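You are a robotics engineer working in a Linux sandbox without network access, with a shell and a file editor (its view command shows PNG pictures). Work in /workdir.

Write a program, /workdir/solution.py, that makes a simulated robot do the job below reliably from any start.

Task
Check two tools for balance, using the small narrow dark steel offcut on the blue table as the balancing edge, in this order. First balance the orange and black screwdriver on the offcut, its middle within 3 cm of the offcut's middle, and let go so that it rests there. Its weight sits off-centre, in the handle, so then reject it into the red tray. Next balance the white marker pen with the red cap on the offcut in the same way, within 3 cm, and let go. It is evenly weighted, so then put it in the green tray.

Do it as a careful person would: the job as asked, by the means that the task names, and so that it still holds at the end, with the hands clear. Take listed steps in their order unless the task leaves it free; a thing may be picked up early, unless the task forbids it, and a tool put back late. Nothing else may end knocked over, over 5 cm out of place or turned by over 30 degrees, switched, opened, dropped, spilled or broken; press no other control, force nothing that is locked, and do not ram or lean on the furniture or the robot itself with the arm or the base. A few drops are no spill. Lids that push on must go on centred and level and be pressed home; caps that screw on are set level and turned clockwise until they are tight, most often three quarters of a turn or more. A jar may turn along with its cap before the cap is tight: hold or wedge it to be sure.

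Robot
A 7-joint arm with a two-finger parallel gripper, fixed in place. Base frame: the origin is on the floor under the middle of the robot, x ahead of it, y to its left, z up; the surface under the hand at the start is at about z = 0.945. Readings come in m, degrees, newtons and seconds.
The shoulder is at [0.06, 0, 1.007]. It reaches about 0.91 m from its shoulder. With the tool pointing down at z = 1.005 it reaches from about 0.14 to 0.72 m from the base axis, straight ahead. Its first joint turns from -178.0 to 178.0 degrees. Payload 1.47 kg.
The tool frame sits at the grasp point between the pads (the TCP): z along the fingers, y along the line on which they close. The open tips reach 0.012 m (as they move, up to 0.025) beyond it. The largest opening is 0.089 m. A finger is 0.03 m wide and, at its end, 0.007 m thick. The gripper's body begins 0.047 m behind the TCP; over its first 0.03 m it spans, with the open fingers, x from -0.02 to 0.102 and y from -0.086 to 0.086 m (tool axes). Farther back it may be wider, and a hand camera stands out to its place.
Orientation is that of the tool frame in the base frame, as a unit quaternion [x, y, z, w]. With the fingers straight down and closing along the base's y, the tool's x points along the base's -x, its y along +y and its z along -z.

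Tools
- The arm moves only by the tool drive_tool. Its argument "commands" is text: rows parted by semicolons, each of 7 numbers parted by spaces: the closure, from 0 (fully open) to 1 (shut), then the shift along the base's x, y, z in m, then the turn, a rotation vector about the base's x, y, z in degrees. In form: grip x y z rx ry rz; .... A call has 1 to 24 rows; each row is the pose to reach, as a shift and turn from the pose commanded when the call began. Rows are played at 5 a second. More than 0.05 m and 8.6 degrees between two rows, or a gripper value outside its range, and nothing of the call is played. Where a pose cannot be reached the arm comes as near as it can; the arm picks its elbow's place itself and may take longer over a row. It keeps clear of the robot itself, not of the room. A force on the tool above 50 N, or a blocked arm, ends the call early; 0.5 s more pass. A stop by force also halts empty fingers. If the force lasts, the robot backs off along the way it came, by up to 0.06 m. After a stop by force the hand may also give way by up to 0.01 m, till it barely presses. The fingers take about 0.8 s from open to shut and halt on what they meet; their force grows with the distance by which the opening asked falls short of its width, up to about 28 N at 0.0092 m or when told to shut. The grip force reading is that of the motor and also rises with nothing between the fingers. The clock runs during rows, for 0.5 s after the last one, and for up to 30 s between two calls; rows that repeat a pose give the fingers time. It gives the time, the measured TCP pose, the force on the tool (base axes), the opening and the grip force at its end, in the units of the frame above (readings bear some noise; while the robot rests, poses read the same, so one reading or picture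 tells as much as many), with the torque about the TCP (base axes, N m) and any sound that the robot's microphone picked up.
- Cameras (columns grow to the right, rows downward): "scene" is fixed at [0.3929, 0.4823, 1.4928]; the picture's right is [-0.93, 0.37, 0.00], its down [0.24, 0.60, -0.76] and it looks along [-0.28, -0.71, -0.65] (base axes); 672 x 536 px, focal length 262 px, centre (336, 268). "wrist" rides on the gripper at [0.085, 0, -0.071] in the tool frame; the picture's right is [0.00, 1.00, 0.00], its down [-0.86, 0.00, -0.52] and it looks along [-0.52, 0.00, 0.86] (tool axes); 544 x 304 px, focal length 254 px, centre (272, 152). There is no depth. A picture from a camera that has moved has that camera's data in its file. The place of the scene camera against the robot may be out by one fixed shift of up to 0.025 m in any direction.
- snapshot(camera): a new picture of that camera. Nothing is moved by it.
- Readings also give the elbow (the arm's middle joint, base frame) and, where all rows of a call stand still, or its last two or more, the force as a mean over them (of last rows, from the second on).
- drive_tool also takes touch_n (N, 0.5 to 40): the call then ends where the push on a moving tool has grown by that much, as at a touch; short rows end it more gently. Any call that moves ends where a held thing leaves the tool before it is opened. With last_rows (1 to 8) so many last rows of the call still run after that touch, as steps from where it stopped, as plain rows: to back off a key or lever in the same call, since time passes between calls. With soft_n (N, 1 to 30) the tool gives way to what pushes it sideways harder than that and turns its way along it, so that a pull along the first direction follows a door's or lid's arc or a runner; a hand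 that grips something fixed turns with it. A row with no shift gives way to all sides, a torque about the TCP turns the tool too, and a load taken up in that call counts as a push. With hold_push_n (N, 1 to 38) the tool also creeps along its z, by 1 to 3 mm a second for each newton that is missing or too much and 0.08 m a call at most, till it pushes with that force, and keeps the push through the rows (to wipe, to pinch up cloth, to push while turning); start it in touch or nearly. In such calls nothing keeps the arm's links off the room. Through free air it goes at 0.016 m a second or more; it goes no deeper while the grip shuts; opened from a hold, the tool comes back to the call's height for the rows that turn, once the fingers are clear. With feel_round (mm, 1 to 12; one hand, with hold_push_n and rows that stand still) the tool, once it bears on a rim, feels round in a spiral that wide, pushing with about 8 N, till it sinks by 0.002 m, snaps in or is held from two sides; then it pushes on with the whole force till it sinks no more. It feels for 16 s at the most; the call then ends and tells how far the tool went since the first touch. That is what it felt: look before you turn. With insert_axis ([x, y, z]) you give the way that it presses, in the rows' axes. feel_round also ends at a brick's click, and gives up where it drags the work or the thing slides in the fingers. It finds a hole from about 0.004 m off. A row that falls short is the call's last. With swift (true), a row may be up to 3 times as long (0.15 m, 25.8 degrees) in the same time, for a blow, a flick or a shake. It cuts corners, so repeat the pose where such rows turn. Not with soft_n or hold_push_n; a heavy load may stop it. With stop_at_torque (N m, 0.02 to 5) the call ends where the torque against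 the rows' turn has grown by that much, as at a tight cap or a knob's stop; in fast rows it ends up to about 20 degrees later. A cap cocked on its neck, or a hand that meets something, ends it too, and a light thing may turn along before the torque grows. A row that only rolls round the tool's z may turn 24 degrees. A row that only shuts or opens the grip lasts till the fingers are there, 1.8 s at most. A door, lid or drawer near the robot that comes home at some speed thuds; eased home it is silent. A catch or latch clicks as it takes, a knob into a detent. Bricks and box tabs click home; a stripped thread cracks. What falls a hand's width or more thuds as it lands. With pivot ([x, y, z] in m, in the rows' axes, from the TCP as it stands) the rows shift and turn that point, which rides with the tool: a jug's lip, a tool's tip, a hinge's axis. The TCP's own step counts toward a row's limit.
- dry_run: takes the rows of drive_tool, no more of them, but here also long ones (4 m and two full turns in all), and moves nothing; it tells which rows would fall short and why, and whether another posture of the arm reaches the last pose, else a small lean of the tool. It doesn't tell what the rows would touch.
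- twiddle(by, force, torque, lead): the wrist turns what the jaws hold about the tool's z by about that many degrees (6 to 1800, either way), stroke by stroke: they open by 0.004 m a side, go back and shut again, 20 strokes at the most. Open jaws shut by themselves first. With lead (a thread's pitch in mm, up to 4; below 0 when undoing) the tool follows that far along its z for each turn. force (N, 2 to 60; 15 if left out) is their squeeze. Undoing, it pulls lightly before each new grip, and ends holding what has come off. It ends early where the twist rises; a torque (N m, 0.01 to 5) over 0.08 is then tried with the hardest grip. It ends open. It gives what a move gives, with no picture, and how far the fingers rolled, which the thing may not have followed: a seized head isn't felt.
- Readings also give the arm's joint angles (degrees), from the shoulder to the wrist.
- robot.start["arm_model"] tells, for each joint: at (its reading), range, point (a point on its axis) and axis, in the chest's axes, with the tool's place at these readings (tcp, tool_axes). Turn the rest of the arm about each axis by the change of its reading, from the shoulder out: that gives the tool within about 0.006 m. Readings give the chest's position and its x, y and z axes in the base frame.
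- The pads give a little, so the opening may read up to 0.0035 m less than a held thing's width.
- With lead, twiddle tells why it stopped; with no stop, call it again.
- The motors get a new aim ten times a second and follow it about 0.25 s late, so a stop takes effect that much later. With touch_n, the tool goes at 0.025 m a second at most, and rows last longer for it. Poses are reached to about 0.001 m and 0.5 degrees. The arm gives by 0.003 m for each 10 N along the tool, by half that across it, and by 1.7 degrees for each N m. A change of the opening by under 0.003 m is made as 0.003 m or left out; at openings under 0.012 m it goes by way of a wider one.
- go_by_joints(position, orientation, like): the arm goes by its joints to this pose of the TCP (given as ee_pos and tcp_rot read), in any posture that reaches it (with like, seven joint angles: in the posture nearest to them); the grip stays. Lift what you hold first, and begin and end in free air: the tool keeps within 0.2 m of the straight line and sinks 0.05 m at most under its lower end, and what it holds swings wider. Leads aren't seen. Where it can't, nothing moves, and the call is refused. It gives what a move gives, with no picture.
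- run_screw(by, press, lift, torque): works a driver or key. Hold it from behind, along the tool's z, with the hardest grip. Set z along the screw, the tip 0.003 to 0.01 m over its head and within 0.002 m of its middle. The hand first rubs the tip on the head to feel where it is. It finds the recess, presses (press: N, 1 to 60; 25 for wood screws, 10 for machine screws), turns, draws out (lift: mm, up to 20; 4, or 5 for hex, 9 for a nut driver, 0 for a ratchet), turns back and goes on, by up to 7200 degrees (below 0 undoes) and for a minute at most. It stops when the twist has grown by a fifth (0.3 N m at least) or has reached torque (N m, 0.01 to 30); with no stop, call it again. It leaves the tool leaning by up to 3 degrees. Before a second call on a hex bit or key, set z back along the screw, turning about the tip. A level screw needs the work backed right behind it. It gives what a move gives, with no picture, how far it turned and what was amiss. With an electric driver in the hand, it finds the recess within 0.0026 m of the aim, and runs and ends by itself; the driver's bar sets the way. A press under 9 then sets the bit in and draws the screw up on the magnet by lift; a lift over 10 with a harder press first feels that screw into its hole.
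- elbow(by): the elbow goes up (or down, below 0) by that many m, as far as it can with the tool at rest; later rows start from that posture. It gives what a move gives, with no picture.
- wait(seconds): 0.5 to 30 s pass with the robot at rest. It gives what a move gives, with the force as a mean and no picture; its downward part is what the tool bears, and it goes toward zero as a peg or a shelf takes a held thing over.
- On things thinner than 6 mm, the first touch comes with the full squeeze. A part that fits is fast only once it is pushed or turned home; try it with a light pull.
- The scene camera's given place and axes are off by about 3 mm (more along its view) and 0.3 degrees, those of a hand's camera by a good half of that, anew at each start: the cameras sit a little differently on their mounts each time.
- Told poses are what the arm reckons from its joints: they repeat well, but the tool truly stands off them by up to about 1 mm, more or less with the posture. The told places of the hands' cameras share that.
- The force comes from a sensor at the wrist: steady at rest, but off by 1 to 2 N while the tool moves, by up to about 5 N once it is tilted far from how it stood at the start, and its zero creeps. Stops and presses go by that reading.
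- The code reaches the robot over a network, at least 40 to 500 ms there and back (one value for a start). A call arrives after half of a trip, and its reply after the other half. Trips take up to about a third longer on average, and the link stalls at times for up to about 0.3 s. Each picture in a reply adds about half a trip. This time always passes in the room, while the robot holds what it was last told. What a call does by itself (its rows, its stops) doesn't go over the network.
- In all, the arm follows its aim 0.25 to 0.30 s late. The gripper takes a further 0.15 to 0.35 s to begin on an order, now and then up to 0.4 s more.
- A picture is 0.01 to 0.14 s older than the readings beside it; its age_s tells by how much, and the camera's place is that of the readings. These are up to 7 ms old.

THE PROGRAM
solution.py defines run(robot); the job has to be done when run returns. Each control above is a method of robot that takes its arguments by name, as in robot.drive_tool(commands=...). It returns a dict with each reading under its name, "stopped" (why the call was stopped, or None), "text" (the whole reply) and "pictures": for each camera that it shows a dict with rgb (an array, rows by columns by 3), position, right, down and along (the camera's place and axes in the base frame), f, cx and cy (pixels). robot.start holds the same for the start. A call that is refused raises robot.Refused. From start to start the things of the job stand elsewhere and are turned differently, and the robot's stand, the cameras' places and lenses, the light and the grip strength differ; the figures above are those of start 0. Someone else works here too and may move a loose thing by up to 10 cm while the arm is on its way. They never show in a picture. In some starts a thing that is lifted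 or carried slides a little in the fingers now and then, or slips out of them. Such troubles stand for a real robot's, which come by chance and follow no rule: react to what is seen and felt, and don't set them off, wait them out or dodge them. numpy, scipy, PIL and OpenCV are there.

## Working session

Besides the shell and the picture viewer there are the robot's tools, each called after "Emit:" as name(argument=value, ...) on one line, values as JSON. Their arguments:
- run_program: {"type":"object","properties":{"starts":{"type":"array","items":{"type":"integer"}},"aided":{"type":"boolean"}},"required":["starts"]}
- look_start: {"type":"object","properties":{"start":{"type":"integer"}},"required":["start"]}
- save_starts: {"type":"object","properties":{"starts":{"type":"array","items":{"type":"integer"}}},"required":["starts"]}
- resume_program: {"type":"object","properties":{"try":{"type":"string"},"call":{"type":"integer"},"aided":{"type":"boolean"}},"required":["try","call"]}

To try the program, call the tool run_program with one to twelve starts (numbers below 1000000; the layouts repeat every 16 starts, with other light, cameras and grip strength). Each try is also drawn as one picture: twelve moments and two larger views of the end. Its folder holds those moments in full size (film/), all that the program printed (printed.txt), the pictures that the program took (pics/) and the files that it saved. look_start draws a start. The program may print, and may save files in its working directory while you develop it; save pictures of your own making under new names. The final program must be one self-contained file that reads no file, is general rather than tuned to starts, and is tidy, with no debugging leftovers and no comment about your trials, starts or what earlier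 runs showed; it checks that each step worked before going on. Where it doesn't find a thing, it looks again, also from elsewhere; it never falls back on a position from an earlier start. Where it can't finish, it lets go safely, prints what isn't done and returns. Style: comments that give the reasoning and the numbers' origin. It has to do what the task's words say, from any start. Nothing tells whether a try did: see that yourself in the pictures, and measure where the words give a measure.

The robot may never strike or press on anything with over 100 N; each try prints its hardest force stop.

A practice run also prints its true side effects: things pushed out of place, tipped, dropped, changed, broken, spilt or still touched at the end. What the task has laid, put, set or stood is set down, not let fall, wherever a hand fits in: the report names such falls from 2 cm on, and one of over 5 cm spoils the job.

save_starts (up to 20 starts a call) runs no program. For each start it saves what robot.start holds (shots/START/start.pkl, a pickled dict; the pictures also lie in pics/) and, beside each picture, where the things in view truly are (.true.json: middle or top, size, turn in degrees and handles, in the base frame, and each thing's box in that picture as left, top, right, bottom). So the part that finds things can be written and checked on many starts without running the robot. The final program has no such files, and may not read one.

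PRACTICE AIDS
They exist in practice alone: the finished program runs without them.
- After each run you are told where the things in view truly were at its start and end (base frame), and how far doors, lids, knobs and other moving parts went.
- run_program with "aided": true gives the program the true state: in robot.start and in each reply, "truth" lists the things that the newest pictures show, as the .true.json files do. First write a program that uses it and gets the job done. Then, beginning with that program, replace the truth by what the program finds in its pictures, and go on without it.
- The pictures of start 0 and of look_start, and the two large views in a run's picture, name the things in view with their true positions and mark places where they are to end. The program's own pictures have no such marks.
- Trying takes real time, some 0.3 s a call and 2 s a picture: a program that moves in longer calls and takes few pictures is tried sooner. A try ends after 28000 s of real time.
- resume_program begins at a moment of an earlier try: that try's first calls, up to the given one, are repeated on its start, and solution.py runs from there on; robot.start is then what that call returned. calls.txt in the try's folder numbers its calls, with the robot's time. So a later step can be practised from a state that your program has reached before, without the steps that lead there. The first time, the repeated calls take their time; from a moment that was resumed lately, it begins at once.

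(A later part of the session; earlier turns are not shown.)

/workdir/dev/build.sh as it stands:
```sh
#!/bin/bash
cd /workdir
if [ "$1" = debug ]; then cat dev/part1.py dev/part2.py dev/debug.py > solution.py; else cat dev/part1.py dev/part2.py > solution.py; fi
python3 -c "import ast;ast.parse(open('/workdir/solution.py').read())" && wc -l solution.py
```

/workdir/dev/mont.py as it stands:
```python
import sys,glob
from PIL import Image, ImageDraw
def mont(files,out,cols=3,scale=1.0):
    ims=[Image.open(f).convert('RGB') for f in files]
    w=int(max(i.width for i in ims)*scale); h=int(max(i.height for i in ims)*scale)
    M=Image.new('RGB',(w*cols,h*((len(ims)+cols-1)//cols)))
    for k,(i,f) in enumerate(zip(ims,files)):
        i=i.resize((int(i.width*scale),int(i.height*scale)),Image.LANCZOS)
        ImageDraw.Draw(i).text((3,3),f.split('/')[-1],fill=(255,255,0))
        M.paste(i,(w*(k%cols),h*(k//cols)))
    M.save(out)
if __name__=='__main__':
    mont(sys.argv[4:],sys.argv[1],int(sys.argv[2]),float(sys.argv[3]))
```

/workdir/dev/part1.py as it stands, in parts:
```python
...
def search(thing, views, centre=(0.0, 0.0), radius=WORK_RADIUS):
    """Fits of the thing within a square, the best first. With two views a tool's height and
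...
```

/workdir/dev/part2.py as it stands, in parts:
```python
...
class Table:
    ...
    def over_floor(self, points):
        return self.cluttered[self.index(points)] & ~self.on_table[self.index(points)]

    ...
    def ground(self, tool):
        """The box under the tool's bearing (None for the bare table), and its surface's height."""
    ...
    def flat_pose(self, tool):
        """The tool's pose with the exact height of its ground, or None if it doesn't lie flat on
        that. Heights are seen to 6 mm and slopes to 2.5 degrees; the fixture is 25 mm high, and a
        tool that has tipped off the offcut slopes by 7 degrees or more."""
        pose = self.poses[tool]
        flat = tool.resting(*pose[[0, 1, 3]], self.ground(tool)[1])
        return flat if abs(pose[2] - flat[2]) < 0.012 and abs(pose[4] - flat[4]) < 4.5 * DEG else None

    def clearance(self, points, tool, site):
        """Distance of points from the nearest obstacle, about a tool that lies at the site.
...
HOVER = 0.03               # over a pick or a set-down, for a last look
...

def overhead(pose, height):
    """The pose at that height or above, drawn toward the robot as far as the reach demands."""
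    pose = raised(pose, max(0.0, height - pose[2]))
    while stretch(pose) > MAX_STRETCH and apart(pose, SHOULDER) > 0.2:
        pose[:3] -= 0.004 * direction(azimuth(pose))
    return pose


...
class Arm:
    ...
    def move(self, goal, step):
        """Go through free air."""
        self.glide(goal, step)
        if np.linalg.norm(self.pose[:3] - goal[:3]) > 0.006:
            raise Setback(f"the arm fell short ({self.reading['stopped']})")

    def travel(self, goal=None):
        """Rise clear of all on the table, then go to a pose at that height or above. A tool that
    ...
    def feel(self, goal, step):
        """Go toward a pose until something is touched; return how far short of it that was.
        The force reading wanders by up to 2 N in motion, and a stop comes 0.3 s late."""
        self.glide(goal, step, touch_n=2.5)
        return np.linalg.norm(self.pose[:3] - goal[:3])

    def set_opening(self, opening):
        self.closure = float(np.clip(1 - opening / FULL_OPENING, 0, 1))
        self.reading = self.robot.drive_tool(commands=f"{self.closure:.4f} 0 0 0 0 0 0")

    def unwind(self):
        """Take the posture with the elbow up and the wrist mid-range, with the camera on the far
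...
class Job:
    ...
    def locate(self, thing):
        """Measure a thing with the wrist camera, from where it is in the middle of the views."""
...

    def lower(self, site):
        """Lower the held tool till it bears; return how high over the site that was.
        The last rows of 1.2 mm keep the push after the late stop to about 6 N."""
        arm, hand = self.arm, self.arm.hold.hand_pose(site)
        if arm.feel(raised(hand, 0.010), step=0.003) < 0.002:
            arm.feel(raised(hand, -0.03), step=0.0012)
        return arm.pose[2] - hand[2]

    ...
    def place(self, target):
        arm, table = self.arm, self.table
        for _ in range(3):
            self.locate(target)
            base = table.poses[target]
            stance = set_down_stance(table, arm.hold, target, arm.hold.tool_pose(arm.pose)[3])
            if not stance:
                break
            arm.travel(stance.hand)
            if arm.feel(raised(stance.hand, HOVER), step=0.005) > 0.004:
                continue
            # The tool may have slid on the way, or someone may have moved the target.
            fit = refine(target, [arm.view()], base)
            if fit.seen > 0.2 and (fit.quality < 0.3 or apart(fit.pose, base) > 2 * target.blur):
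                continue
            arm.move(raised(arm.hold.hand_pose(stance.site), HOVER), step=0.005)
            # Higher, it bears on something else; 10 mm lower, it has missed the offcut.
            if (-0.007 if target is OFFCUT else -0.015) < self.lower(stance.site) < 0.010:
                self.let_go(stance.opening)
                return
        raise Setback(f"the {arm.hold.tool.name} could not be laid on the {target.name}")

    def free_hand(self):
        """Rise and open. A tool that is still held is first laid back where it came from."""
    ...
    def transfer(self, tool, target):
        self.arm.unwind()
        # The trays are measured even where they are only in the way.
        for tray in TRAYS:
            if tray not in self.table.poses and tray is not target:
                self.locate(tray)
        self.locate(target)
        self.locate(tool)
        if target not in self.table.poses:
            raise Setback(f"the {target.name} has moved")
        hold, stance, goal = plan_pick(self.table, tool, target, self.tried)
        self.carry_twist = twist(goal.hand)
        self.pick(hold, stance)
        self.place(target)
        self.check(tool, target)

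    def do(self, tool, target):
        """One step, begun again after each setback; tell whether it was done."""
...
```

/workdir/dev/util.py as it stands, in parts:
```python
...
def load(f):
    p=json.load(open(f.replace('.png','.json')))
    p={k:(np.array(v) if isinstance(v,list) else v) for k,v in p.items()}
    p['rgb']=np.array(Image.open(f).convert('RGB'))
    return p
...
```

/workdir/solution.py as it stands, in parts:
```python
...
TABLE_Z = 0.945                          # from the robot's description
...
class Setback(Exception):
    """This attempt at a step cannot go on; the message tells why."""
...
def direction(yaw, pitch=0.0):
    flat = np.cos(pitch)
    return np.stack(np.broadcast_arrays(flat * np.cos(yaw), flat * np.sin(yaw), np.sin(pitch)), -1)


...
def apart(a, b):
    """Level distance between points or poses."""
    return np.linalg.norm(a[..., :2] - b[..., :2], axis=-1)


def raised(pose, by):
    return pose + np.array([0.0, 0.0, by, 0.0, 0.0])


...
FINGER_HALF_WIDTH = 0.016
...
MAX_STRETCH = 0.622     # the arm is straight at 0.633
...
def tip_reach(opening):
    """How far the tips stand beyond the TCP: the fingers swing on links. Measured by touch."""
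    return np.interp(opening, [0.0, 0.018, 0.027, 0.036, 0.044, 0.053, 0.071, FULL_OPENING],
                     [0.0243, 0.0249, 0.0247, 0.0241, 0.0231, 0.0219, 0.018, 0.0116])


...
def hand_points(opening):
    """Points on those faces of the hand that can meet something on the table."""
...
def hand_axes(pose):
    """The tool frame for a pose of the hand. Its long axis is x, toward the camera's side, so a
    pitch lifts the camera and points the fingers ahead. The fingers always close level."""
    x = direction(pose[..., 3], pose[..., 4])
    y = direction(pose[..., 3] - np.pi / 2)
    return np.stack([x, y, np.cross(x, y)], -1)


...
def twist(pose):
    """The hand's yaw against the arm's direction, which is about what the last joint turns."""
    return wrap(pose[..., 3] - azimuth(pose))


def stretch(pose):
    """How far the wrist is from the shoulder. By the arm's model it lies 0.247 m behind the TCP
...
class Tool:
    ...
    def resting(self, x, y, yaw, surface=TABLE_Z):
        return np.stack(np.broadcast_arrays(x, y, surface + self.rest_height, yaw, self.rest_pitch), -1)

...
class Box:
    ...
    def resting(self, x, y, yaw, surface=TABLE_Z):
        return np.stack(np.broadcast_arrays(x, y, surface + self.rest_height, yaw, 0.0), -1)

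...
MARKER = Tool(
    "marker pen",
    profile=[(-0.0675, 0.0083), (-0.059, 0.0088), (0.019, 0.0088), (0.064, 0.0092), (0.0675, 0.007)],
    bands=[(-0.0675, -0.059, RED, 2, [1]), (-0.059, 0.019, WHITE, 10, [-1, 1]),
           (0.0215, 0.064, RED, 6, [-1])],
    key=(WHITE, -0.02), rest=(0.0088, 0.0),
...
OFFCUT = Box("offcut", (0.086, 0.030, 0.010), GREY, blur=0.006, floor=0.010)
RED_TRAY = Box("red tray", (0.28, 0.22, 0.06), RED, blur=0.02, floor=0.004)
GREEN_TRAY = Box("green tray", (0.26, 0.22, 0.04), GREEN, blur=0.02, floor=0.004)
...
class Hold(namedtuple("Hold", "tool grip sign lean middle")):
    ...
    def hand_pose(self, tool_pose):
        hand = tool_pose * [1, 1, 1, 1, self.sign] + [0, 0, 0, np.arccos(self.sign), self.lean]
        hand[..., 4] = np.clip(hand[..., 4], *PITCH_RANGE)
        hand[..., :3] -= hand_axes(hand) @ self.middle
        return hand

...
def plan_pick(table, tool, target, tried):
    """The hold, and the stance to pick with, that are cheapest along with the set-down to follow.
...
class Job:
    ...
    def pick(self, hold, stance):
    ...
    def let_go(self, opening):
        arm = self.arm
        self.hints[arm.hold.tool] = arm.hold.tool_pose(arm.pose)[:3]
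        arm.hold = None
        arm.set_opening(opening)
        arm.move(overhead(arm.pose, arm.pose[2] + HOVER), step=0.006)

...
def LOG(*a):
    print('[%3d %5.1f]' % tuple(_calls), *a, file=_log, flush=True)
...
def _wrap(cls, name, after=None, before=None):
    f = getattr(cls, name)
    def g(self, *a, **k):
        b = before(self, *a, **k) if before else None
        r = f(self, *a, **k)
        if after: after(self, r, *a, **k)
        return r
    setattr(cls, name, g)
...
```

```bash
cd /workdir; cat > dev/sum.py <<'E'
import sys,re,glob
for d in sorted(glob.glob(sys.argv[1])):
    L=open(d+'/log.txt').read()
    f=lambda p:' '.join(re.findall(p,L))
    print(d[5:],'| off',f(r'CHECK ok \D+offcut est off \S+ true off (\S+)') or f(r'CHECK ok \D+offcut est off (\S+)'),'| low',f(r'lowered: (\S+)'),'| pickgap',f(r'plan grip.* gap (\d+|-\S+)'),'| setgap',f(r'set-down.* gap (\d+|-\S+)'),'| grips',f(r'plan grip (\S+)'),'| F',f(r'look (\w+).*False'),'|',f(r'TRUTH moved (.*)'), f(r'(Error.*)'))
E
python3 dev/sum.py 'runs/013_*'; grep -h 'stop:' runs/013_*/log.txt | sed 's/.* F //' | tr -d '[],' | awk '{printf "%.0f ", $3}'; grep -B8 -A12 SETBACK runs/013_start20/log.txt | grep -v -e held -e TRUE | cut -c1-150
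```

```text
013_start16 | off 11.7 1.4 | low 0.0 0.7 -0.2 0.2 | pickgap 21 129 117 150 | setgap 130 24 131 44 | grips -0.015 -0.015 0.000 0.000 | F  |  
013_start20 | off 15.6 4.5 | low 0.2 0.0 0.0 0.3 | pickgap 124 129 132 4 146 | setgap 130 34 136 30 | grips -0.015 -0.015 -0.015 0.000 0.000 | F  |  
013_start31 | off 14.2 2.8 | low 0.0 0.3 0.1 0.2 | pickgap 100 34 59 23 | setgap 23 24 32 45 | grips -0.015 -0.015 0.000 0.000 | F  |  
013_start37 | off 12.4 1.4 | low 0.7 0.3 0.0 0.3 | pickgap 12 21 54 16 | setgap 53 34 41 36 | grips 0.022 -0.015 0.000 0.000 | F  |  
013_start40 | off 13.0 0.0 | low 1.2 -0.1 -0.4 0.2 | pickgap 7 24 118 21 | setgap 14 35 21 39 | grips -0.015 -0.015 0.000 0.000 | F  |  
013_start41 | off 12.5 2.2 | low -0.1 0.7 0.8 -6.6 | pickgap 17 40 63 67 | setgap 29 24 44 29 | grips -0.015 -0.015 0.000 0.000 | F  |  
013_start44 | off 12.2 1.0 | low 0.2 0.7 0.6 0.6 | pickgap 89 60 156 57 | setgap 8 24 58 49 | grips -0.015 -0.015 0.000 0.000 | F  |  
013_start46 | off 16.1 2.8 | low 1.3 0.1 0.6 2.6 | pickgap 28 8 131 9 | setgap 12 24 12 38 | grips -0.015 -0.015 0.000 0.000 | F  |  
013_start49 | off 15.0 3.6 | low 0.1 0.2 -0.4 1.1 | pickgap 23 60 90 67 | setgap 57 24 69 52 | grips -0.015 -0.015 0.000 0.000 | F  |  
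013_start50 | off 17.0 3.6 | low 0.1 0.6 -0.8 0.9 | pickgap 78 49 119 59 | setgap 13 34 51 43 | grips -0.015 -0.015 0.000 0.000 | F  |  
0 0 1 1 0 -0 0 1 0 -0 0 0 0 1 1 1 0 0 1 1 0 0 1 1 0 0 1 0 0 0 0 1 0 0 1 1 -0 0 0 1 [  7  15.4] located red tray (0.244 -0.326 0.9750 yaw 131 pitch 0.0) err along -0.4 lat 2.3 z 0.0 yaw -0.2 (tilt 0.0)
[ 11  23.1]   look green tray [ 0.566 -0.592  0.965] 0.33 True q [-30  28 -24  56  11  67  -1]
[ 11  23.1] located green tray (0.567 -0.603 0.9650 yaw 153 pitch 0.0) err along -1.0 lat -1.9 z 0.0 yaw 0.4 (tilt 0.0)
[ 15  32.0]   look offcut [ 0.463 -0.001  0.95 ] 0.22 True q [ -1 -28   8 128   2  66   5]
[ 15  32.0] located offcut (0.461 -0.016 0.9500 yaw 96 pitch 0.0) err along 2.2 lat 0.0 z 0.0 yaw 0.5 (tilt 0.0)
[ 19  38.3]   look screwdriver [0.722 0.227 0.958] 0.22 True q [12 12 14 98 -8 40 10]
[ 19  38.3] located screwdriver (0.726 0.215 0.9573 yaw -135 pitch -2.3) err along -3.2 lat -1.9 z -2.7 yaw -0.3 (tilt 0.0)
[ 19  38.3] plan grip -0.015 sign -1 lean 24 cost 0.7 open 0.0460 (0.733 0.221 0.9773 yaw 45 pitch 27.0) gap 124.6
[ 23  47.0] SETBACK the screwdriver has moved
[ 25  50.7] === transfer screwdriver -> offcut
[ 31  58.1]   look offcut [ 0.461 -0.016  0.95 ] 0.22 True q [  7 -28 -14 128  -6  67  -2]
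[ 31  58.1] located offcut (0.461 -0.016 0.9500 yaw 96 pitch 0.0) err along 2.4 lat -0.2 z 0.0 yaw 0.5 (tilt 0.0)
[ 35  64.7]   look screwdriver [0.726 0.215 0.958] 0.22 True q [25 11 -2 98 -4 40  7]
[ 39  70.3]   look screwdriver [0.68  0.174 0.958] 0.22 True q [ 18   0  -8 111   5  38  -8]
[ 39  70.3] located screwdriver (0.680 0.175 0.9574 yaw -133 pitch -2.5) err along -3.1 lat -2.0 z -2.6 yaw -0.6 (tilt 0.0)
[ 39  70.3] plan grip -0.015 sign -1 lean 12 cost 0.2 open 0.0460 (0.687 0.182 0.9758 yaw 47 pitch 15.0) gap 129.0
[ 48  87.8] picked; opening 0.0281 force 28.3 q [ 18  26  -6  70  12  72 -38]
```

```bash
cd /workdir; grep -h held runs/013_start41/log.txt | tail -4 | cut -c1-150; python3 - <<'E'
import re,glob,numpy as np
R=[]
for f in glob.glob('/workdir/runs/01[23]_*/log.txt'):
    g=None
    for l in open(f):
        m=re.search(r'plan grip (\S+) sign (\S+) lean (\S+)',l)
        if m: g=[float(x) for x in m.groups()]
        m=re.search(r'held: .* lean (\S+) open \S+ err along (\S+) lat (\S+) z (\S+)',l)
        if m:
            v=[float(x) for x in m.groups()]; R.append((g[0],v[0]-g[2],v[1],v[3]))
            if abs(v[0]-g[2])>3 or abs(v[1])>5 or abs(v[3]+(3 if g[0] else 0))>4: print(f[14:-8],l[:12],g,v)
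print(len(R))
E
python3 - <<'E'
import pickle,numpy as np
from PIL import Image
H=pickle.load(open('/workdir/runs/013_start41/held.pkl','rb'))
ims=[e['pic']['rgb'] for e in H[-4:]]
Image.fromarray(np.vstack([np.hstack(ims[:2]),np.hstack(ims[2:])]).astype(np.uint8)).save('/tmp/h.png')
E
```

```text
[148 262.2]   held: middle [-1.571  0.    21.833] lean 12.0 open 0.0168 err along -0.2 lat 1.5 z -1.0 yaw 0.2 (tilt 4.0)
[151 268.4]   held: middle [-6.319 -0.    24.913] lean 12.0 open 0.0168 err along -3.5 lat 1.6 z -4.4 yaw -0.3 (tilt 5.0)
[153 271.2]   held: middle [-3.54  -0.    21.486] lean 10.0 open 0.0168 err along -1.9 lat 1.5 z -0.3 yaw -0.2 (tilt 5.0)
[156 277.2]   held: middle [-6.597  0.    27.181] lean 8.0 open 0.0168 err along -3.7 lat 2.2 z -7.2 yaw -0.3 (tilt 4.0)
013_start41 [151 268.4]  [0.0, 1.0, 12.0] [12.0, -3.5, 1.6, -4.4]
013_start41 [156 277.2]  [0.0, 1.0, 12.0] [8.0, -3.7, 2.2, -7.2]
012_start26 [111 193.5]  [0.0, -1.0, 12.0] [12.0, 1.6, 1.3, -4.1]
012_start26 [114 199.4]  [0.0, -1.0, 12.0] [14.0, 2.0, 1.1, -4.1]
012_start20 [ 81 149.9]  [-0.015, -1.0, 12.0] [12.0, -2.9, -0.7, 6.2]
012_start20 [ 83 152.3]  [-0.015, -1.0, 12.0] [12.0, -3.5, -1.9, 6.1]
012_start20 [ 85 154.6]  [-0.015, -1.0, 12.0] [12.0, -3.6, -1.1, 5.8]
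012_start20 [ 88 162.3]  [-0.015, -1.0, 12.0] [12.0, -3.2, -0.7, 6.5]
012_start20 [120 218.9]  [-0.015, -1.0, 0.0] [0.0, -3.6, -0.9, 5.1]
012_start20 [122 222.6]  [-0.015, -1.0, 0.0] [0.0, -2.8, -0.5, 4.6]
012_start20 [124 225.2]  [-0.015, -1.0, 0.0] [0.0, -2.9, -0.1, 5.0]
012_start20 [127 231.6]  [-0.015, -1.0, 0.0] [0.0, -3.4, -0.3, 5.1]
291
```

View /tmp/h.png

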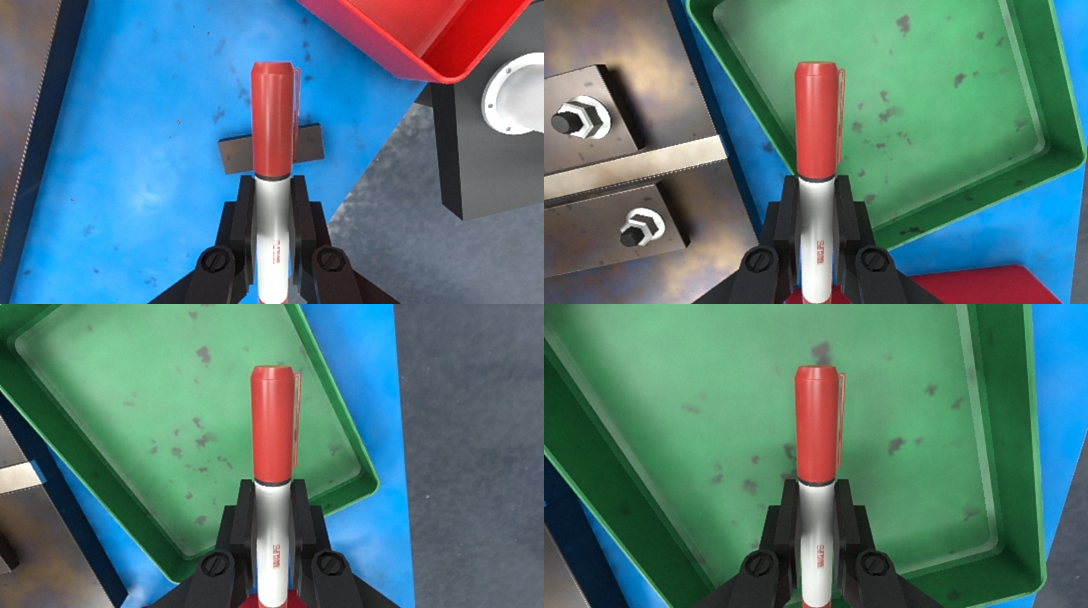

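```bash
cd /workdir; python3 - <<'E'
s=open('dev/part2.py').read()
s=s.replace('''def overhead(pose, height):''','''def plan_push(table, tool):
    """Poses for the shut hand that free a tool from a wall, or None if there is no clear way.

    The fingers come down behind one end, edge on to the wall and 3 mm past the tool's axis. They
    push lengthwise and outward, at 35 degrees so that friction takes that end along.
    """
    site = table.flat_pose(tool)
    if site is None or table.ground(tool)[0] is OFFCUT:
        return None
    best, widest = None, 0.0
    for (end, radius), side in itertools.product(tool.profile[[0, -1]], (1, -1)):
        ahead, out = -np.sign(end) * direction(site[3]), side * direction(site[3] + np.pi / 2)
        touch = site[:3] - (abs(end) + 0.015) * ahead + (FINGER_HALF_WIDTH - 0.003) * out
        touch[2] += tip_reach(0.0) + 0.004 - tool.rest_height
        poses = np.array([[*(touch + a * ahead + b * out), site[3] + np.pi / 2, 0.0]
                          for a, b in ((-0.008, 0.0), (0.003, 0.0), (0.083, 0.056))])
        poses[:, 3] += np.pi * (abs(twist(poses[0])) > np.pi / 2)
        swept = np.linspace(poses[0], poses[-1], 8)[:, None, :3] + hand_points(0.0) @ hand_axes(poses[0]).T
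        points = np.vstack([*swept, site[:3] + (abs(end) + 0.07) * ahead])
        gap = table.clearance(points, tool, site).min()
        if (gap > widest and radius > 0.005 and stretch(raised(poses, HOVER)).max() < MAX_STRETCH
                and not table.over_floor(points[points[:, 2] < site[2]]).any()):
            best, widest = poses, gap
    return best


def overhead(pose, height):''')
s=s.replace('''    def lower(self, site):''','''    def push_clear(self, poses):
        self.arm.travel(poses[0])
        self.arm.set_opening(0.0)
        for pose in poses:
            if self.arm.feel(pose, step=0.004) > 0.004:
                break

    def lower(self, site):''')
s=s.replace('''        self.carry_twist = twist(goal.hand)
''','''        push = plan_push(self.table, tool) if stance.cost > 11 else None
        if push is not None:
            self.push_clear(push)
            raise Setback(f"the {tool.name} had no room for a finger, and was pushed clear first")
        self.carry_twist = twist(goal.hand)
''')
s=s.replace('''            # Higher, it bears on something else; 10 mm lower, it has missed the offcut.
            if (-0.007 if target is OFFCUT else -0.015) < self.lower(stance.site) < 0.010:''','''            # Higher, it bears on something else; lower, there is nothing under it.
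            if -0.015 < self.lower(stance.site) < 0.010:''')
open('dev/part2.py','w').write(s)
E
cat > dev/wall.py <<'E'

# dev: roll the marker against the fixture first
_wrap(Job, 'push_clear', before=lambda s, p: LOG('PUSH', p))
def _run(robot):
    job = Job(robot); arm = job.arm
    arm.unwind(); job.locate(MARKER); p = job.table.poses[MARKER]
    n = direction(p[3] + np.pi / 2); n *= np.sign(n @ [1, -1, 0]) if abs(n @ [1, -1, 0]) > 1.2 else np.sign(n[0])
    h = np.array([*(p[:3] - 0.03 * n), p[3], 0.0]); h[2] = TABLE_Z + 0.004 + tip_reach(0)
    h[3] += np.pi * (abs(twist(h)) > np.pi / 2)
    arm.travel(h); arm.set_opening(0); arm.feel(h, 0.004)
    g = h.copy(); g[:3] += 0.2 * n
    arm.feel(g, 0.003); b = arm.pose; b[:3] -= 0.004 * n; arm.move(b, 0.002)
    job.free_hand(); job.locate(MARKER); LOG('PREPARED')
    job.do(MARKER, OFFCUT)
E
dev/build.sh debug; cat dev/wall.py >> solution.py
```

```text
1140 solution.py
```

Emit:
run_program(starts=[20,19,11], aided=true)

```text
start 20: the program ran to its end; ended at 125 s after 69 calls; force stops 0; side effects: none; picture: runs/014_start20/film.png
truly, at the start (base frame, m): cross screwdriver middle [0.725, 0.211, 0.96], turned -135.0 degrees; steel offcut middle [0.461, -0.018, 0.95], turned 95.0 degrees; red scrap tray middle [0.243, -0.328, 0.975], turned -49.0 degrees; marker pen middle [0.658, -0.08, 0.954], turned -135.0 degrees; green finished work tray middle [0.565, -0.604, 0.965], turned 153.0 degrees; flange nut middle [0.634, -0.322, 0.99], turned -135.0 degrees; flange nut middle [0.704, -0.393, 0.99], turned -135.0 degrees; clamp bar middle [0.767, -0.189, 0.978], turned -135.0 degrees; steel coupon middle [0.775, -0.198, 0.971], turned -135.0 degrees
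truly, at the end (base frame, m): cross screwdriver middle [0.725, 0.211, 0.96], turned -135.0 degrees; steel offcut middle [0.461, -0.018, 0.95], turned 95.0 degrees; red scrap tray middle [0.243, -0.328, 0.975], turned -49.0 degrees; marker pen middle [0.456, -0.015, 0.962], turned -174.0 degrees; green finished work tray middle [0.565, -0.604, 0.965], turned 153.0 degrees; flange nut middle [0.634, -0.322, 0.99], turned -135.0 degrees; clamp bar middle [0.767, -0.189, 0.978], turned -135.0 degrees; steel clamping fixture middle [0.802, -0.225, 0.976], turned -135.0 degrees; flange nut middle [0.704, -0.393, 0.99], turned -135.0 degrees; steel coupon middle [0.828, -0.251, 0.971], turned -135.0 degrees

start 19: the program ran to its end; ended at 109 s after 70 calls; force stops 0; side effects: none; picture: runs/014_start19/film.png
truly, at the start (base frame, m): cross screwdriver middle [0.584, -0.151, 0.96], turned -135.0 degrees; steel offcut middle [0.636, 0.027, 0.95], turned -7.0 degrees; red scrap tray middle [0.269, -0.339, 0.975], turned -135.0 degrees; marker pen middle [0.466, -0.101, 0.954], turned -135.0 degrees; green finished work tray middle [0.504, -0.585, 0.965], turned -107.0 degrees; flange nut middle [0.634, -0.322, 0.99], turned -135.0 degrees
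truly, at the end (base frame, m): cross screwdriver middle [0.584, -0.151, 0.96], turned -135.0 degrees; steel offcut middle [0.636, 0.027, 0.95], turned -7.0 degrees; red scrap tray middle [0.269, -0.339, 0.975], turned -135.0 degrees; marker pen middle [0.635, 0.024, 0.962], turned -107.0 degrees; green finished work tray middle [0.504, -0.585, 0.965], turned -107.0 degrees; clamp bar middle [0.767, -0.189, 0.978], turned -135.0 degrees; steel coupon middle [0.775, -0.198, 0.971], turned -135.0 degrees; flange nut middle [0.634, -0.322, 0.99], turned -135.0 degrees; steel clamping fixture middle [0.802, -0.225, 0.976], turned -135.0 degrees; flange nut middle [0.899, -0.056, 0.99], turned -135.0 degrees; steel coupon middle [0.828, -0.251, 0.971], turned -135.0 degrees; clamp bar middle [0.837, -0.26, 0.978], turned -135.0 degrees; flange nut middle [0.704, -0.393, 0.99], turned -135.0 degrees; flange nut middle [0.97, -0.127, 0.99], turned -135.0 degrees

start 11: the program ran to its end; ended at 116 s after 71 calls; force stops 0; side effects: none; picture: runs/014_start11/film.png
truly, at the start (base frame, m): cross screwdriver middle [0.638, 0.072, 0.96], turned -135.0 degrees; steel offcut middle [0.522, -0.103, 0.95], turned 75.0 degrees; red scrap tray middle [0.269, -0.339, 0.975], turned -135.0 degrees; marker pen middle [0.529, 0.026, 0.954], turned -135.0 degrees; green finished work tray middle [0.448, -0.558, 0.965], turned 51.0 degrees; flange nut middle [0.634, -0.322, 0.99], turned -135.0 degrees; clamp bar middle [0.767, -0.189, 0.978], turned -135.0 degrees; steel coupon middle [0.775, -0.198, 0.971], turned -135.0 degrees
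truly, at the end (base frame, m): cross screwdriver middle [0.647, 0.068, 0.96], turned -86.0 degrees; steel offcut middle [0.521, -0.104, 0.95], turned 75.0 degrees; red scrap tray middle [0.269, -0.339, 0.975], turned -135.0 degrees; marker pen middle [0.519, -0.103, 0.965], turned 165.0 degrees; green finished work tray middle [0.448, -0.558, 0.965], turned 51.0 degrees; flange nut middle [0.634, -0.322, 0.99], turned -135.0 degrees; clamp bar middle [0.767, -0.189, 0.978], turned -135.0 degrees; steel coupon middle [0.775, -0.198, 0.971], turned -135.0 degrees; flange nut middle [0.704, -0.393, 0.99], turned -135.0 degrees; steel clamping fixture middle [0.802, -0.225, 0.976], turned -135.0 degrees; steel coupon middle [0.828, -0.251, 0.971], turned -135.0 degrees; clamp bar middle [0.837, -0.26, 0.978], turned -135.0 degrees; flange nut middle [0.899, -0.056, 0.99], turned -135.0 degrees
```

```bash
cd /workdir; for s in 20 19 11; do grep -e 'located marker' -e PREP -e plan -e PUSH -e stop -e SETB -e CHECK runs/014_start$s/log.txt | cut -c1-140; done; python3 dev/mont.py /tmp/m.png 2 0.9 $(ls runs/014_start20/pics/*wrist.png | sed -n '4p;12p')  $(ls runs/014_start19/pics/*wrist.png | sed -n '4p') $(ls runs/014_start11/pics/*wrist.png | sed -n '4p')
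```

```text
[  6  14.3] located marker pen (0.660 -0.077 0.9544 yaw -135 pitch 1.1) err along -3.7 lat -0.4 z 0.4 yaw -0.4 (tilt 0.0)
[  9  26.1]   stop: stopped in row 23: the force on the tool changed by as much as was ask z 0.9784 F [0.0, -0.3, 0.8]
[ 10  30.6]   stop: stopped in row 19: the force on the tool changed by as much as was ask z 0.9766 F [-1.1, 0.6, 0.5]
[ 21  45.0] located marker pen (0.671 -0.007 0.9534 yaw -142 pitch -0.3) err along -2.5 lat -1.0 z 0.4 yaw -0.2 (tilt 54.0)
[ 21  45.0] PREPARED
[ 40  75.0] located marker pen (0.671 -0.007 0.9529 yaw -142 pitch -0.4) err along -2.6 lat -1.0 z -0.1 yaw -0.2 (tilt 54.0)
[ 40  75.0] plan grip 0.000 sign -1 lean 0 cost 0.1 open 0.0360 (0.671 -0.007 0.9727 yaw 38 pitch 0.0) gap 40.8
[ 60 111.7]   stop: stopped in row 11: the force on the tool changed by as much as was ask z 0.9829 F [0.0, 0.0, 0.5]
[ 69 124.6] located marker pen (0.458 -0.013 0.9626 yaw -174 pitch -0.6) err along -1.9 lat -1.8 z 0.6 yaw -0.0 (tilt 54.0)
[ 69 124.6] CHECK ok marker pen offcut est off 4.0 true off 5.8 z 0.9620 tilt 54.0
[  6  10.8] located marker pen (0.466 -0.099 0.9538 yaw -136 pitch 0.3) err along -1.8 lat -1.5 z -0.2 yaw -0.5 (tilt 0.0)
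[ 11  28.8]   stop: stopped in row 7: the force on the tool changed by as much as was aske z 0.9741 F [0.1, 0.0, -0.1]
[ 22  40.7] located marker pen (0.518 -0.150 0.9520 yaw -136 pitch -0.7) err along -2.1 lat -3.3 z -1.0 yaw 0.1 (tilt 145.0)
[ 22  40.7] PREPARED
[ 41  64.8] located marker pen (0.518 -0.150 0.9522 yaw -136 pitch -0.8) err along -2.1 lat -3.3 z -0.8 yaw 0.1 (tilt 145.0)
[ 41  64.8] plan grip 0.000 sign -1 lean 0 cost 0.4 open 0.0360 (0.518 -0.150 0.9727 yaw 44 pitch 0.0) gap 8.5
[ 61  96.5]   stop: stopped in row 10: the force on the tool changed by as much as was ask z 0.9827 F [0.2, -0.1, 0.4]
[ 70 108.8] located marker pen (0.633 0.028 0.9616 yaw -107 pitch -0.6) err along -3.0 lat -3.1 z -0.4 yaw -0.3 (tilt 144.0)
[ 70 108.8] CHECK ok marker pen offcut est off 2.0 true off 3.2 z 0.9620 tilt 144.0
[  6  13.8] located marker pen (0.530 0.026 0.9559 yaw -135 pitch 0.0) err along -0.4 lat 0.4 z 1.9 yaw -0.5 (tilt 0.0)
[ 23  51.5] located marker pen (0.582 -0.078 0.9555 yaw 146 pitch -0.9) err along -0.2 lat -1.1 z 0.5 yaw 0.8 (tilt 108.0)
[ 23  51.5] PREPARED
[ 42  73.1] located marker pen (0.582 -0.078 0.9548 yaw 146 pitch -0.7) err along -0.7 lat -1.1 z -0.2 yaw 0.7 (tilt 108.0)
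[ 42  73.1] plan grip 0.000 sign -1 lean 0 cost 0.0 open 0.0360 (0.582 -0.078 0.9727 yaw -34 pitch 0.0) gap 11.9
[ 62 104.5]   stop: stopped in row 12: the force on the tool changed by as much as was ask z 0.9831 F [-0.2, 0.0, 0.9]
[ 71 115.7] located marker pen (0.520 -0.102 0.9647 yaw 165 pitch -0.3) err along -0.6 lat -1.0 z -0.3 yaw 0.1 (tilt 108.0)
[ 71 115.7] CHECK ok marker pen offcut est off 1.4 true off 2.2 z 0.9650 tilt 108.0
```

View /tmp/m.png

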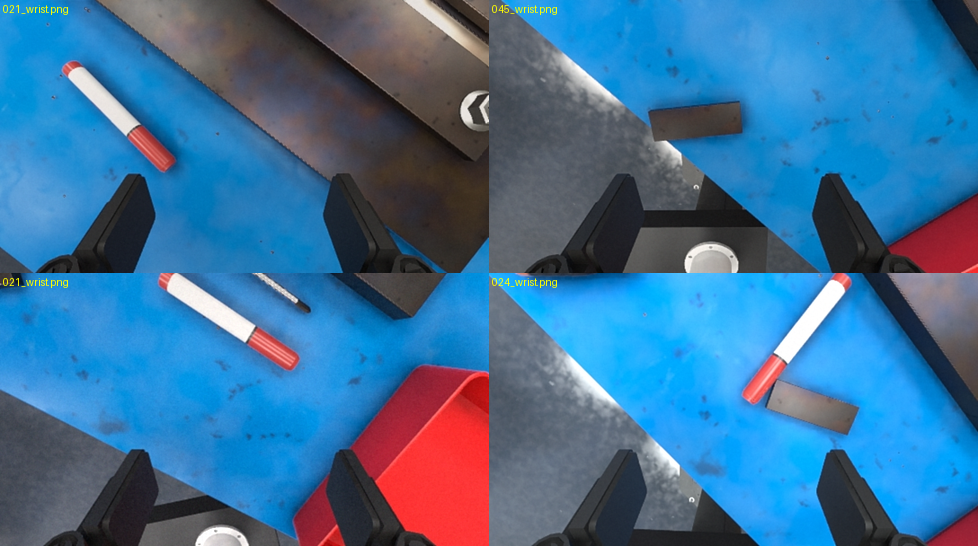

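```bash
cd /workdir; cat > dev/wall.py <<'E'

# dev: lay the marker by a wall and roll it against it first
_wrap(Job, 'push_clear', before=lambda s, p: LOG('PUSH', p[0], p[-1]))
def _run(robot):
    job = Job(robot); arm = job.arm; T = job.table
    arm.unwind(); job.locate(RED_TRAY); job.locate(GREEN_TRAY); job.locate(OFFCUT); job.locate(MARKER); p = T.poses[MARKER]
    z = TABLE_Z
    if apart(p, np.array([0.658, -0.08])) < 0.02:      # layout 4: fixture
        n = direction(-np.pi / 4); wall = np.array([0.62, -0.118, z]) + 0.032 * n
    else:
        R = T.poses[RED_TRAY]; sides = [(direction(R[3] + k * np.pi / 2), RED_TRAY.half[k % 2]) for k in range(4)]
        o, h = max(sides, key=lambda s: s[0] @ [1, 1, 0])
        if apart(p, np.array([0.59, 0.055])) < 0.02:   # layout 2: inside
            n = o; wall = R[:3] + (h - 0.012) * o; z += 0.004
        else:
            n = -o; wall = R[:3] + h * o
    yaw = np.arctan2(n[1], n[0]) + np.pi / 2
    for _ in range(3):
        try:
            job.free_hand(); job.locate(MARKER)
            hold, stance, goal = plan_pick(T, MARKER, OFFCUT, []); job.pick(hold, stance)
            site = MARKER.resting(*(wall - 0.045 * n)[:2], yaw, z)
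            if abs(twist(hold.hand_pose(site))) > np.pi / 2: site[3] += np.pi
            arm.travel(hold.hand_pose(site)); job.lower(site); job.let_go(0.03); break
        except Setback: pass
    h = np.array([*(site[:3] - 0.035 * n), yaw, 0.0]); h[2] = z + 0.004 + tip_reach(0)
    h[3] += np.pi * (abs(twist(h)) > np.pi / 2)
    arm.travel(h); arm.set_opening(0); arm.feel(h, 0.004)
    g = h.copy(); g[:3] += 0.05 * n
    arm.feel(g, 0.002); b = arm.pose; b[:3] -= 0.004 * n; arm.move(b, 0.002)
    job.free_hand(); job.locate(MARKER); LOG('PREPARED')
    job.do(MARKER, OFFCUT)
E
dev/build.sh debug; cat dev/wall.py >> solution.py
```

```text
1140 solution.py
```

Emit:
run_program(starts=[20,2,16], aided=true)

```text
start 20: the program ran to its end; ended at 372 s after 189 calls; force stops 0; side effects: fixture is still touched; picture: runs/015_start20/film.png
truly, at the start (base frame, m): cross screwdriver middle [0.725, 0.211, 0.96], turned -135.0 degrees; steel offcut middle [0.461, -0.018, 0.95], turned 95.0 degrees; red scrap tray middle [0.243, -0.328, 0.975], turned -49.0 degrees; marker pen middle [0.658, -0.08, 0.954], turned -135.0 degrees; green finished work tray middle [0.565, -0.604, 0.965], turned 153.0 degrees; flange nut middle [0.634, -0.322, 0.99], turned -135.0 degrees; flange nut middle [0.704, -0.393, 0.99], turned -135.0 degrees; clamp bar middle [0.767, -0.189, 0.978], turned -135.0 degrees; steel coupon middle [0.775, -0.198, 0.971], turned -135.0 degrees
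truly, at the end (base frame, m): cross screwdriver middle [0.725, 0.211, 0.96], turned -135.0 degrees; steel offcut middle [0.461, -0.018, 0.95], turned 95.0 degrees; red scrap tray middle [0.243, -0.328, 0.975], turned -49.0 degrees; marker pen middle [0.692, -0.067, 0.955], turned -144.0 degrees; green finished work tray middle [0.565, -0.604, 0.965], turned 153.0 degrees; clamp bar middle [0.767, -0.189, 0.978], turned -135.0 degrees; steel clamping fixture middle [0.802, -0.225, 0.976], turned -135.0 degrees; flange nut middle [0.899, -0.056, 0.99], turned -135.0 degrees; steel coupon middle [0.828, -0.251, 0.971], turned -135.0 degrees; clamp bar middle [0.837, -0.26, 0.978], turned -135.0 degrees; flange nut middle [0.634, -0.322, 0.99], turned -135.0 degrees; flange nut middle [0.97, -0.127, 0.99], turned -135.0 degrees
marker pen to offcut: the marker pen had no room for a finger, and was pushed clear first
marker pen to offcut: the marker pen had no room for a finger, and was pushed clear first
marker pen to offcut: the marker pen had no room for a finger, and was pushed clear first
marker pen to offcut: the marker pen had no room for a finger, and was pushed clear first
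marker pen to offcut: the marker pen had no room for a finger, and was pushed clear first
marker pen to offcut: the marker pen had no room for a finger, and was pushed clear first
marker pen to offcut: the fingers met something by the marker pen

start 2: the program ran to its end; ended at 294 s after 172 calls; force stops 0; side effects: none; picture: runs/015_start2/film.png
truly, at the start (base frame, m): cross screwdriver middle [0.747, 0.182, 0.96], turned -135.0 degrees; steel offcut middle [0.469, -0.182, 0.95], turned 0.0 degrees; red scrap tray middle [0.278, -0.315, 0.975], turned -36.0 degrees; marker pen middle [0.59, 0.055, 0.954], turned -135.0 degrees; green finished work tray middle [0.535, -0.539, 0.965], turned -33.0 degrees; flange nut middle [0.669, -0.287, 0.99], turned -135.0 degrees; flange nut middle [0.74, -0.358, 0.99], turned -135.0 degrees
truly, at the end (base frame, m): cross screwdriver middle [0.747, 0.182, 0.96], turned -135.0 degrees; steel offcut middle [0.469, -0.182, 0.95], turned 0.0 degrees; red scrap tray middle [0.278, -0.315, 0.975], turned -36.0 degrees; marker pen middle [0.333, -0.25, 0.957], turned 147.0 degrees; green finished work tray middle [0.535, -0.539, 0.965], turned -33.0 degrees; flange nut middle [0.669, -0.287, 0.99], turned -135.0 degrees
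marker pen to offcut: the marker pen had no room for a finger, and was pushed clear first
marker pen to offcut: the marker pen had no room for a finger, and was pushed clear first
marker pen to offcut: the marker pen has moved
marker pen to offcut: the marker pen has moved
marker pen to offcut: the marker pen had no room for a finger, and was pushed clear first
marker pen to offcut: the marker pen had no room for a finger, and was pushed clear first
marker pen to offcut: the marker pen had no room for a finger, and was pushed clear first

start 16: the program ran to its end; ended at 314 s after 165 calls; force stops 0; side effects: scrap tray is still touched; picture: runs/015_start16/film.png
truly, at the start (base frame, m): cross screwdriver middle [0.48, -0.154, 0.96], turned -135.0 degrees; steel offcut middle [0.453, 0.006, 0.95], turned -2.0 degrees; red scrap tray middle [0.246, -0.338, 0.975], turned 29.0 degrees; marker pen middle [0.658, 0.19, 0.954], turned -135.0 degrees; green finished work tray middle [0.497, -0.578, 0.965], turned -92.0 degrees; flange nut middle [0.598, -0.287, 0.99], turned -135.0 degrees; clamp bar middle [0.731, -0.154, 0.978], turned -135.0 degrees; steel coupon middle [0.74, -0.163, 0.971], turned -135.0 degrees
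truly, at the end (base frame, m): cross screwdriver middle [0.484, -0.157, 0.96], turned -108.0 degrees; steel offcut middle [0.453, 0.006, 0.95], turned -2.0 degrees; red scrap tray middle [0.247, -0.338, 0.975], turned 29.0 degrees; marker pen middle [0.39, -0.27, 0.955], turned 111.0 degrees; green finished work tray middle [0.497, -0.578, 0.965], turned -92.0 degrees; flange nut middle [0.598, -0.287, 0.99], turned -135.0 degrees; flange nut middle [0.669, -0.358, 0.99], turned -135.0 degrees; clamp bar middle [0.731, -0.154, 0.978], turned -135.0 degrees; steel coupon middle [0.74, -0.163, 0.971], turned -135.0 degrees; steel clamping fixture middle [0.767, -0.189, 0.976], turned -135.0 degrees; steel coupon middle [0.793, -0.216, 0.971], turned -135.0 degrees; clamp bar middle [0.802, -0.225, 0.978], turned -135.0 degrees
marker pen to offcut: the fingers met something by the marker pen
marker pen to offcut: the marker pen had no room for a finger, and was pushed clear first
marker pen to offcut: the fingers met something by the marker pen
marker pen to offcut: the fingers met something by the marker pen
marker pen to offcut: the fingers met something by the marker pen
marker pen to offcut: the fingers met something by the marker pen
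marker pen to offcut: the fingers met something by the marker pen
```

```bash
cd /workdir; for s in 20 2 16; do sed -n '/PREPARED/,$p' runs/015_start$s/log.txt | grep -e 'located marker' -e PREP -e plan -e PUSH -e stop -e SETB -e CHECK -e TRUTH -e Error| cut -c1-140; done
```

```text
[ 65 124.3] PREPARED
[ 76 139.3] located marker pen (0.638 -0.131 0.9535 yaw -135 pitch 0.6) err along -3.3 lat -2.4 z -1.5 yaw 1.0 (tilt 108.0)
[ 76 139.3] PUSH [ 0.565 -0.186  0.973  5.498  0.   ] [ 0.589 -0.082  0.973  5.498  0.   ]
[ 82 158.7] SETBACK the marker pen had no room for a finger, and was pushed clear first
[ 94 174.8] located marker pen (0.649 -0.117 0.9539 yaw -137 pitch 0.5) err along -2.8 lat -2.1 z -1.1 yaw 0.7 (tilt 108.0)
[ 94 174.8] PUSH [ 0.573 -0.168  0.973  5.457  0.   ] [ 0.602 -0.065  0.973  5.457  0.   ]
[100 194.4] SETBACK the marker pen had no room for a finger, and was pushed clear first
[112 210.7] located marker pen (0.657 -0.106 0.9526 yaw -139 pitch 0.3) err along -3.5 lat -2.1 z -2.4 yaw 0.3 (tilt 108.0)
[112 210.7] PUSH [ 0.581 -0.156  0.973  5.434  0.   ] [ 0.612 -0.054  0.973  5.434  0.   ]
[118 229.9] SETBACK the marker pen had no room for a finger, and was pushed clear first
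[130 247.6] located marker pen (0.667 -0.094 0.9535 yaw -140 pitch 0.1) err along -3.1 lat -2.6 z -1.5 yaw 0.8 (tilt 108.0)
[130 247.6] PUSH [ 0.589 -0.142  0.973  5.407  0.   ] [ 0.623 -0.041  0.973  5.407  0.   ]
[136 267.3] SETBACK the marker pen had no room for a finger, and was pushed clear first
[148 284.0] located marker pen (0.675 -0.084 0.9534 yaw -141 pitch 0.0) err along -3.2 lat -2.5 z -1.6 yaw 0.7 (tilt 108.0)
[148 284.0] PUSH [ 0.596 -0.131  0.973  5.388  0.   ] [ 0.632 -0.03   0.973  5.388  0.   ]
[154 304.0] SETBACK the marker pen had no room for a finger, and was pushed clear first
[166 321.5] located marker pen (0.684 -0.074 0.9530 yaw -142 pitch -0.2) err along -2.9 lat -2.7 z -2.0 yaw 0.7 (tilt 108.0)
[166 321.5] PUSH [ 0.604 -0.119  0.973  5.37   0.   ] [ 0.642 -0.019  0.973  5.37   0.   ]
[172 341.5] SETBACK the marker pen had no room for a finger, and was pushed clear first
[184 359.1] located marker pen (0.693 -0.063 0.9535 yaw -143 pitch -0.2) err along -3.0 lat -2.6 z -1.5 yaw 0.6 (tilt 108.0)
[184 359.1] plan grip 0.000 sign -1 lean 32 cost 60.8 open 0.0250 (0.691 -0.065 0.9774 yaw 37 pitch 32.0) gap -14.0
[189 371.9]   stop: stopped in row 8: the force on the tool changed by as much as was aske z 0.9894 F [-1.5, 1.2, 0.0]
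[189 371.9] SETBACK the fingers met something by the marker pen
[ 51  90.8] PREPARED
[ 62 102.3] located marker pen (0.328 -0.249 0.9571 yaw 141 pitch -1.2) err along 0.8 lat 2.5 z 0.1 yaw 0.2 (tilt 54.0)
[ 62 102.3] PUSH [ 0.39  -0.316  0.977  4.035  0.   ] [ 0.284 -0.303  0.977  4.035  0.   ]
[ 68 121.4] SETBACK the marker pen had no room for a finger, and was pushed clear first
[ 80 135.8] located marker pen (0.316 -0.241 0.9580 yaw 136 pitch -1.9) err along 0.4 lat 2.5 z 1.0 yaw -0.2 (tilt 54.0)
[ 80 135.8] PUSH [ 0.242 -0.187  0.977  3.941  0.   ] [ 0.268 -0.29   0.977  3.941  0.   ]
[ 86 155.5] SETBACK the marker pen had no room for a finger, and was pushed clear first
[ 98 169.7] located marker pen (0.324 -0.247 0.9590 yaw 141 pitch -2.0) err along 0.4 lat 2.3 z 2.0 yaw -0.1 (tilt 54.0)
[ 98 169.7] plan grip 0.000 sign -1 lean 0 cost 29.3 open 0.0250 (0.324 -0.247 0.9767 yaw -39 pitch 0.0) gap -6.5
[101 176.8]   stop: stopped in row 11: the force on the tool changed by as much as was ask z 1.0224 F [-0.1, 0.2, 0.7]
[102 176.8] SETBACK the marker pen has moved
[114 188.8] located marker pen (0.324 -0.247 0.9588 yaw 141 pitch -2.7) err along -0.1 lat 2.7 z 1.8 yaw 0.0 (tilt 54.0)
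[114 188.8] plan grip 0.000 sign -1 lean 0 cost 31.6 open 0.0250 (0.324 -0.247 0.9767 yaw -39 pitch 0.0) gap -6.3
[117 195.8]   stop: stopped in row 11: the force on the tool changed by as much as was ask z 1.0224 F [0.1, 0.0, 0.8]
[118 195.8] SETBACK the marker pen has moved
[130 207.4] located marker pen (0.325 -0.247 0.9588 yaw 141 pitch -2.0) err along 0.6 lat 2.6 z 1.8 yaw -0.1 (tilt 54.0)
[130 207.4] PUSH [ 0.387 -0.314  0.977  4.029  0.   ] [ 0.281 -0.3    0.977  4.029  0.   ]
[136 226.3] SETBACK the marker pen had no room for a finger, and was pushed clear first
[148 240.3] located marker pen (0.311 -0.237 0.9588 yaw 135 pitch -2.1) err along -0.4 lat 2.6 z 1.8 yaw -0.0 (tilt 54.0)
[148 240.3] PUSH [ 0.238 -0.182  0.977  3.927  0.   ] [ 0.263 -0.286  0.977  3.927  0.   ]
[154 259.8] SETBACK the marker pen had no room for a finger, and was pushed clear first
[166 274.3] located marker pen (0.320 -0.244 0.9582 yaw 140 pitch -1.7) err along 0.5 lat 2.4 z 1.2 yaw -0.7 (tilt 54.0)
[166 274.3] PUSH [ 0.242 -0.196  0.977  4.02   0.   ] [ 0.276 -0.297  0.977  4.02   0.   ]
[172 293.6] SETBACK the marker pen had no room for a finger, and was pushed clear first
[ 52 107.7] PREPARED
[ 63 125.8] located marker pen (0.384 -0.255 0.9569 yaw 119 pitch 0.9) err along -2.3 lat -0.9 z 1.9 yaw 0.2 (tilt 126.0)
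[ 63 125.8] plan grip 0.000 sign -1 lean 0 cost 31.2 open 0.0250 (0.384 -0.255 0.9727 yaw -61 pitch 0.0) gap -7.1
[ 66 135.4]   stop: stopped in row 11: the force on the tool changed by as much as was ask z 1.0223 F [-0.1, 0.2, 1.0]
[ 67 135.4] SETBACK the fingers met something by the marker pen
[ 79 153.0] located marker pen (0.384 -0.254 0.9568 yaw 119 pitch 0.8) err along -2.2 lat -0.9 z 1.8 yaw 0.2 (tilt 126.0)
[ 79 153.0] PUSH [ 0.351 -0.169  0.973  6.793  0.   ] [ 0.444 -0.221  0.973  6.793  0.   ]
[ 85 173.8] SETBACK the marker pen had no room for a finger, and was pushed clear first
[ 97 193.0] located marker pen (0.391 -0.271 0.9572 yaw 112 pitch 0.6) err along -1.5 lat -0.2 z 2.2 yaw 0.5 (tilt 126.0)
[ 97 193.0] plan grip 0.000 sign -1 lean 0 cost 47.2 open 0.0250 (0.391 -0.271 0.9727 yaw -68 pitch 0.0) gap -11.2
[100 202.5]   stop: stopped in row 9: the force on the tool changed by as much as was aske z 1.0301 F [-0.5, 0.3, 0.8]
[101 202.5] SETBACK the fingers met something by the marker pen
[113 220.4] located marker pen (0.391 -0.271 0.9571 yaw 111 pitch 1.0) err along -1.6 lat -0.4 z 2.1 yaw 0.4 (tilt 126.0)
[113 220.4] plan grip 0.000 sign -1 lean 0 cost 47.8 open 0.0250 (0.391 -0.271 0.9727 yaw -69 pitch 0.0) gap -10.7
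[116 229.2]   stop: stopped in row 9: the force on the tool changed by as much as was aske z 1.0298 F [0.0, 0.2, 1.0]
[117 229.2] SETBACK the fingers met something by the marker pen
[129 248.3] located marker pen (0.391 -0.271 0.9569 yaw 111 pitch 0.2) err along -1.5 lat -0.3 z 1.9 yaw 0.4 (tilt 126.0)
[129 248.3] plan grip 0.000 sign -1 lean 0 cost 54.2 open 0.0250 (0.391 -0.271 0.9727 yaw -69 pitch 0.0) gap -11.5
[132 258.0]   stop: stopped in row 9: the force on the tool changed by as much as was aske z 1.0301 F [-0.2, 0.1, 1.0]
[133 258.0] SETBACK the fingers met something by the marker pen
[145 276.0] located marker pen (0.391 -0.271 0.9568 yaw 111 pitch 1.0) err along -1.4 lat -0.4 z 1.8 yaw 0.4 (tilt 126.0)
[145 276.0] plan grip 0.000 sign -1 lean 0 cost 52.9 open 0.0250 (0.391 -0.271 0.9727 yaw -69 pitch 0.0) gap -10.5
[148 284.8]   stop: stopped in row 9: the force on the tool changed by as much as was aske z 1.0298 F [-0.2, 0.3, 0.8]
[149 284.8] SETBACK the fingers met something by the marker pen
[161 303.7] located marker pen (0.391 -0.271 0.9569 yaw 111 pitch 0.6) err along -1.4 lat -0.3 z 1.9 yaw 0.5 (tilt 126.0)
[161 303.7] plan grip 0.000 sign -1 lean 0 cost 58.9 open 0.0250 (0.391 -0.271 0.9727 yaw -69 pitch 0.0) gap -11.2
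[164 313.4]   stop: stopped in row 9: the force on the tool changed by as much as was aske z 1.0299 F [-0.3, 0.2, 0.9]
[165 313.4] SETBACK the fingers met something by the marker pen
```

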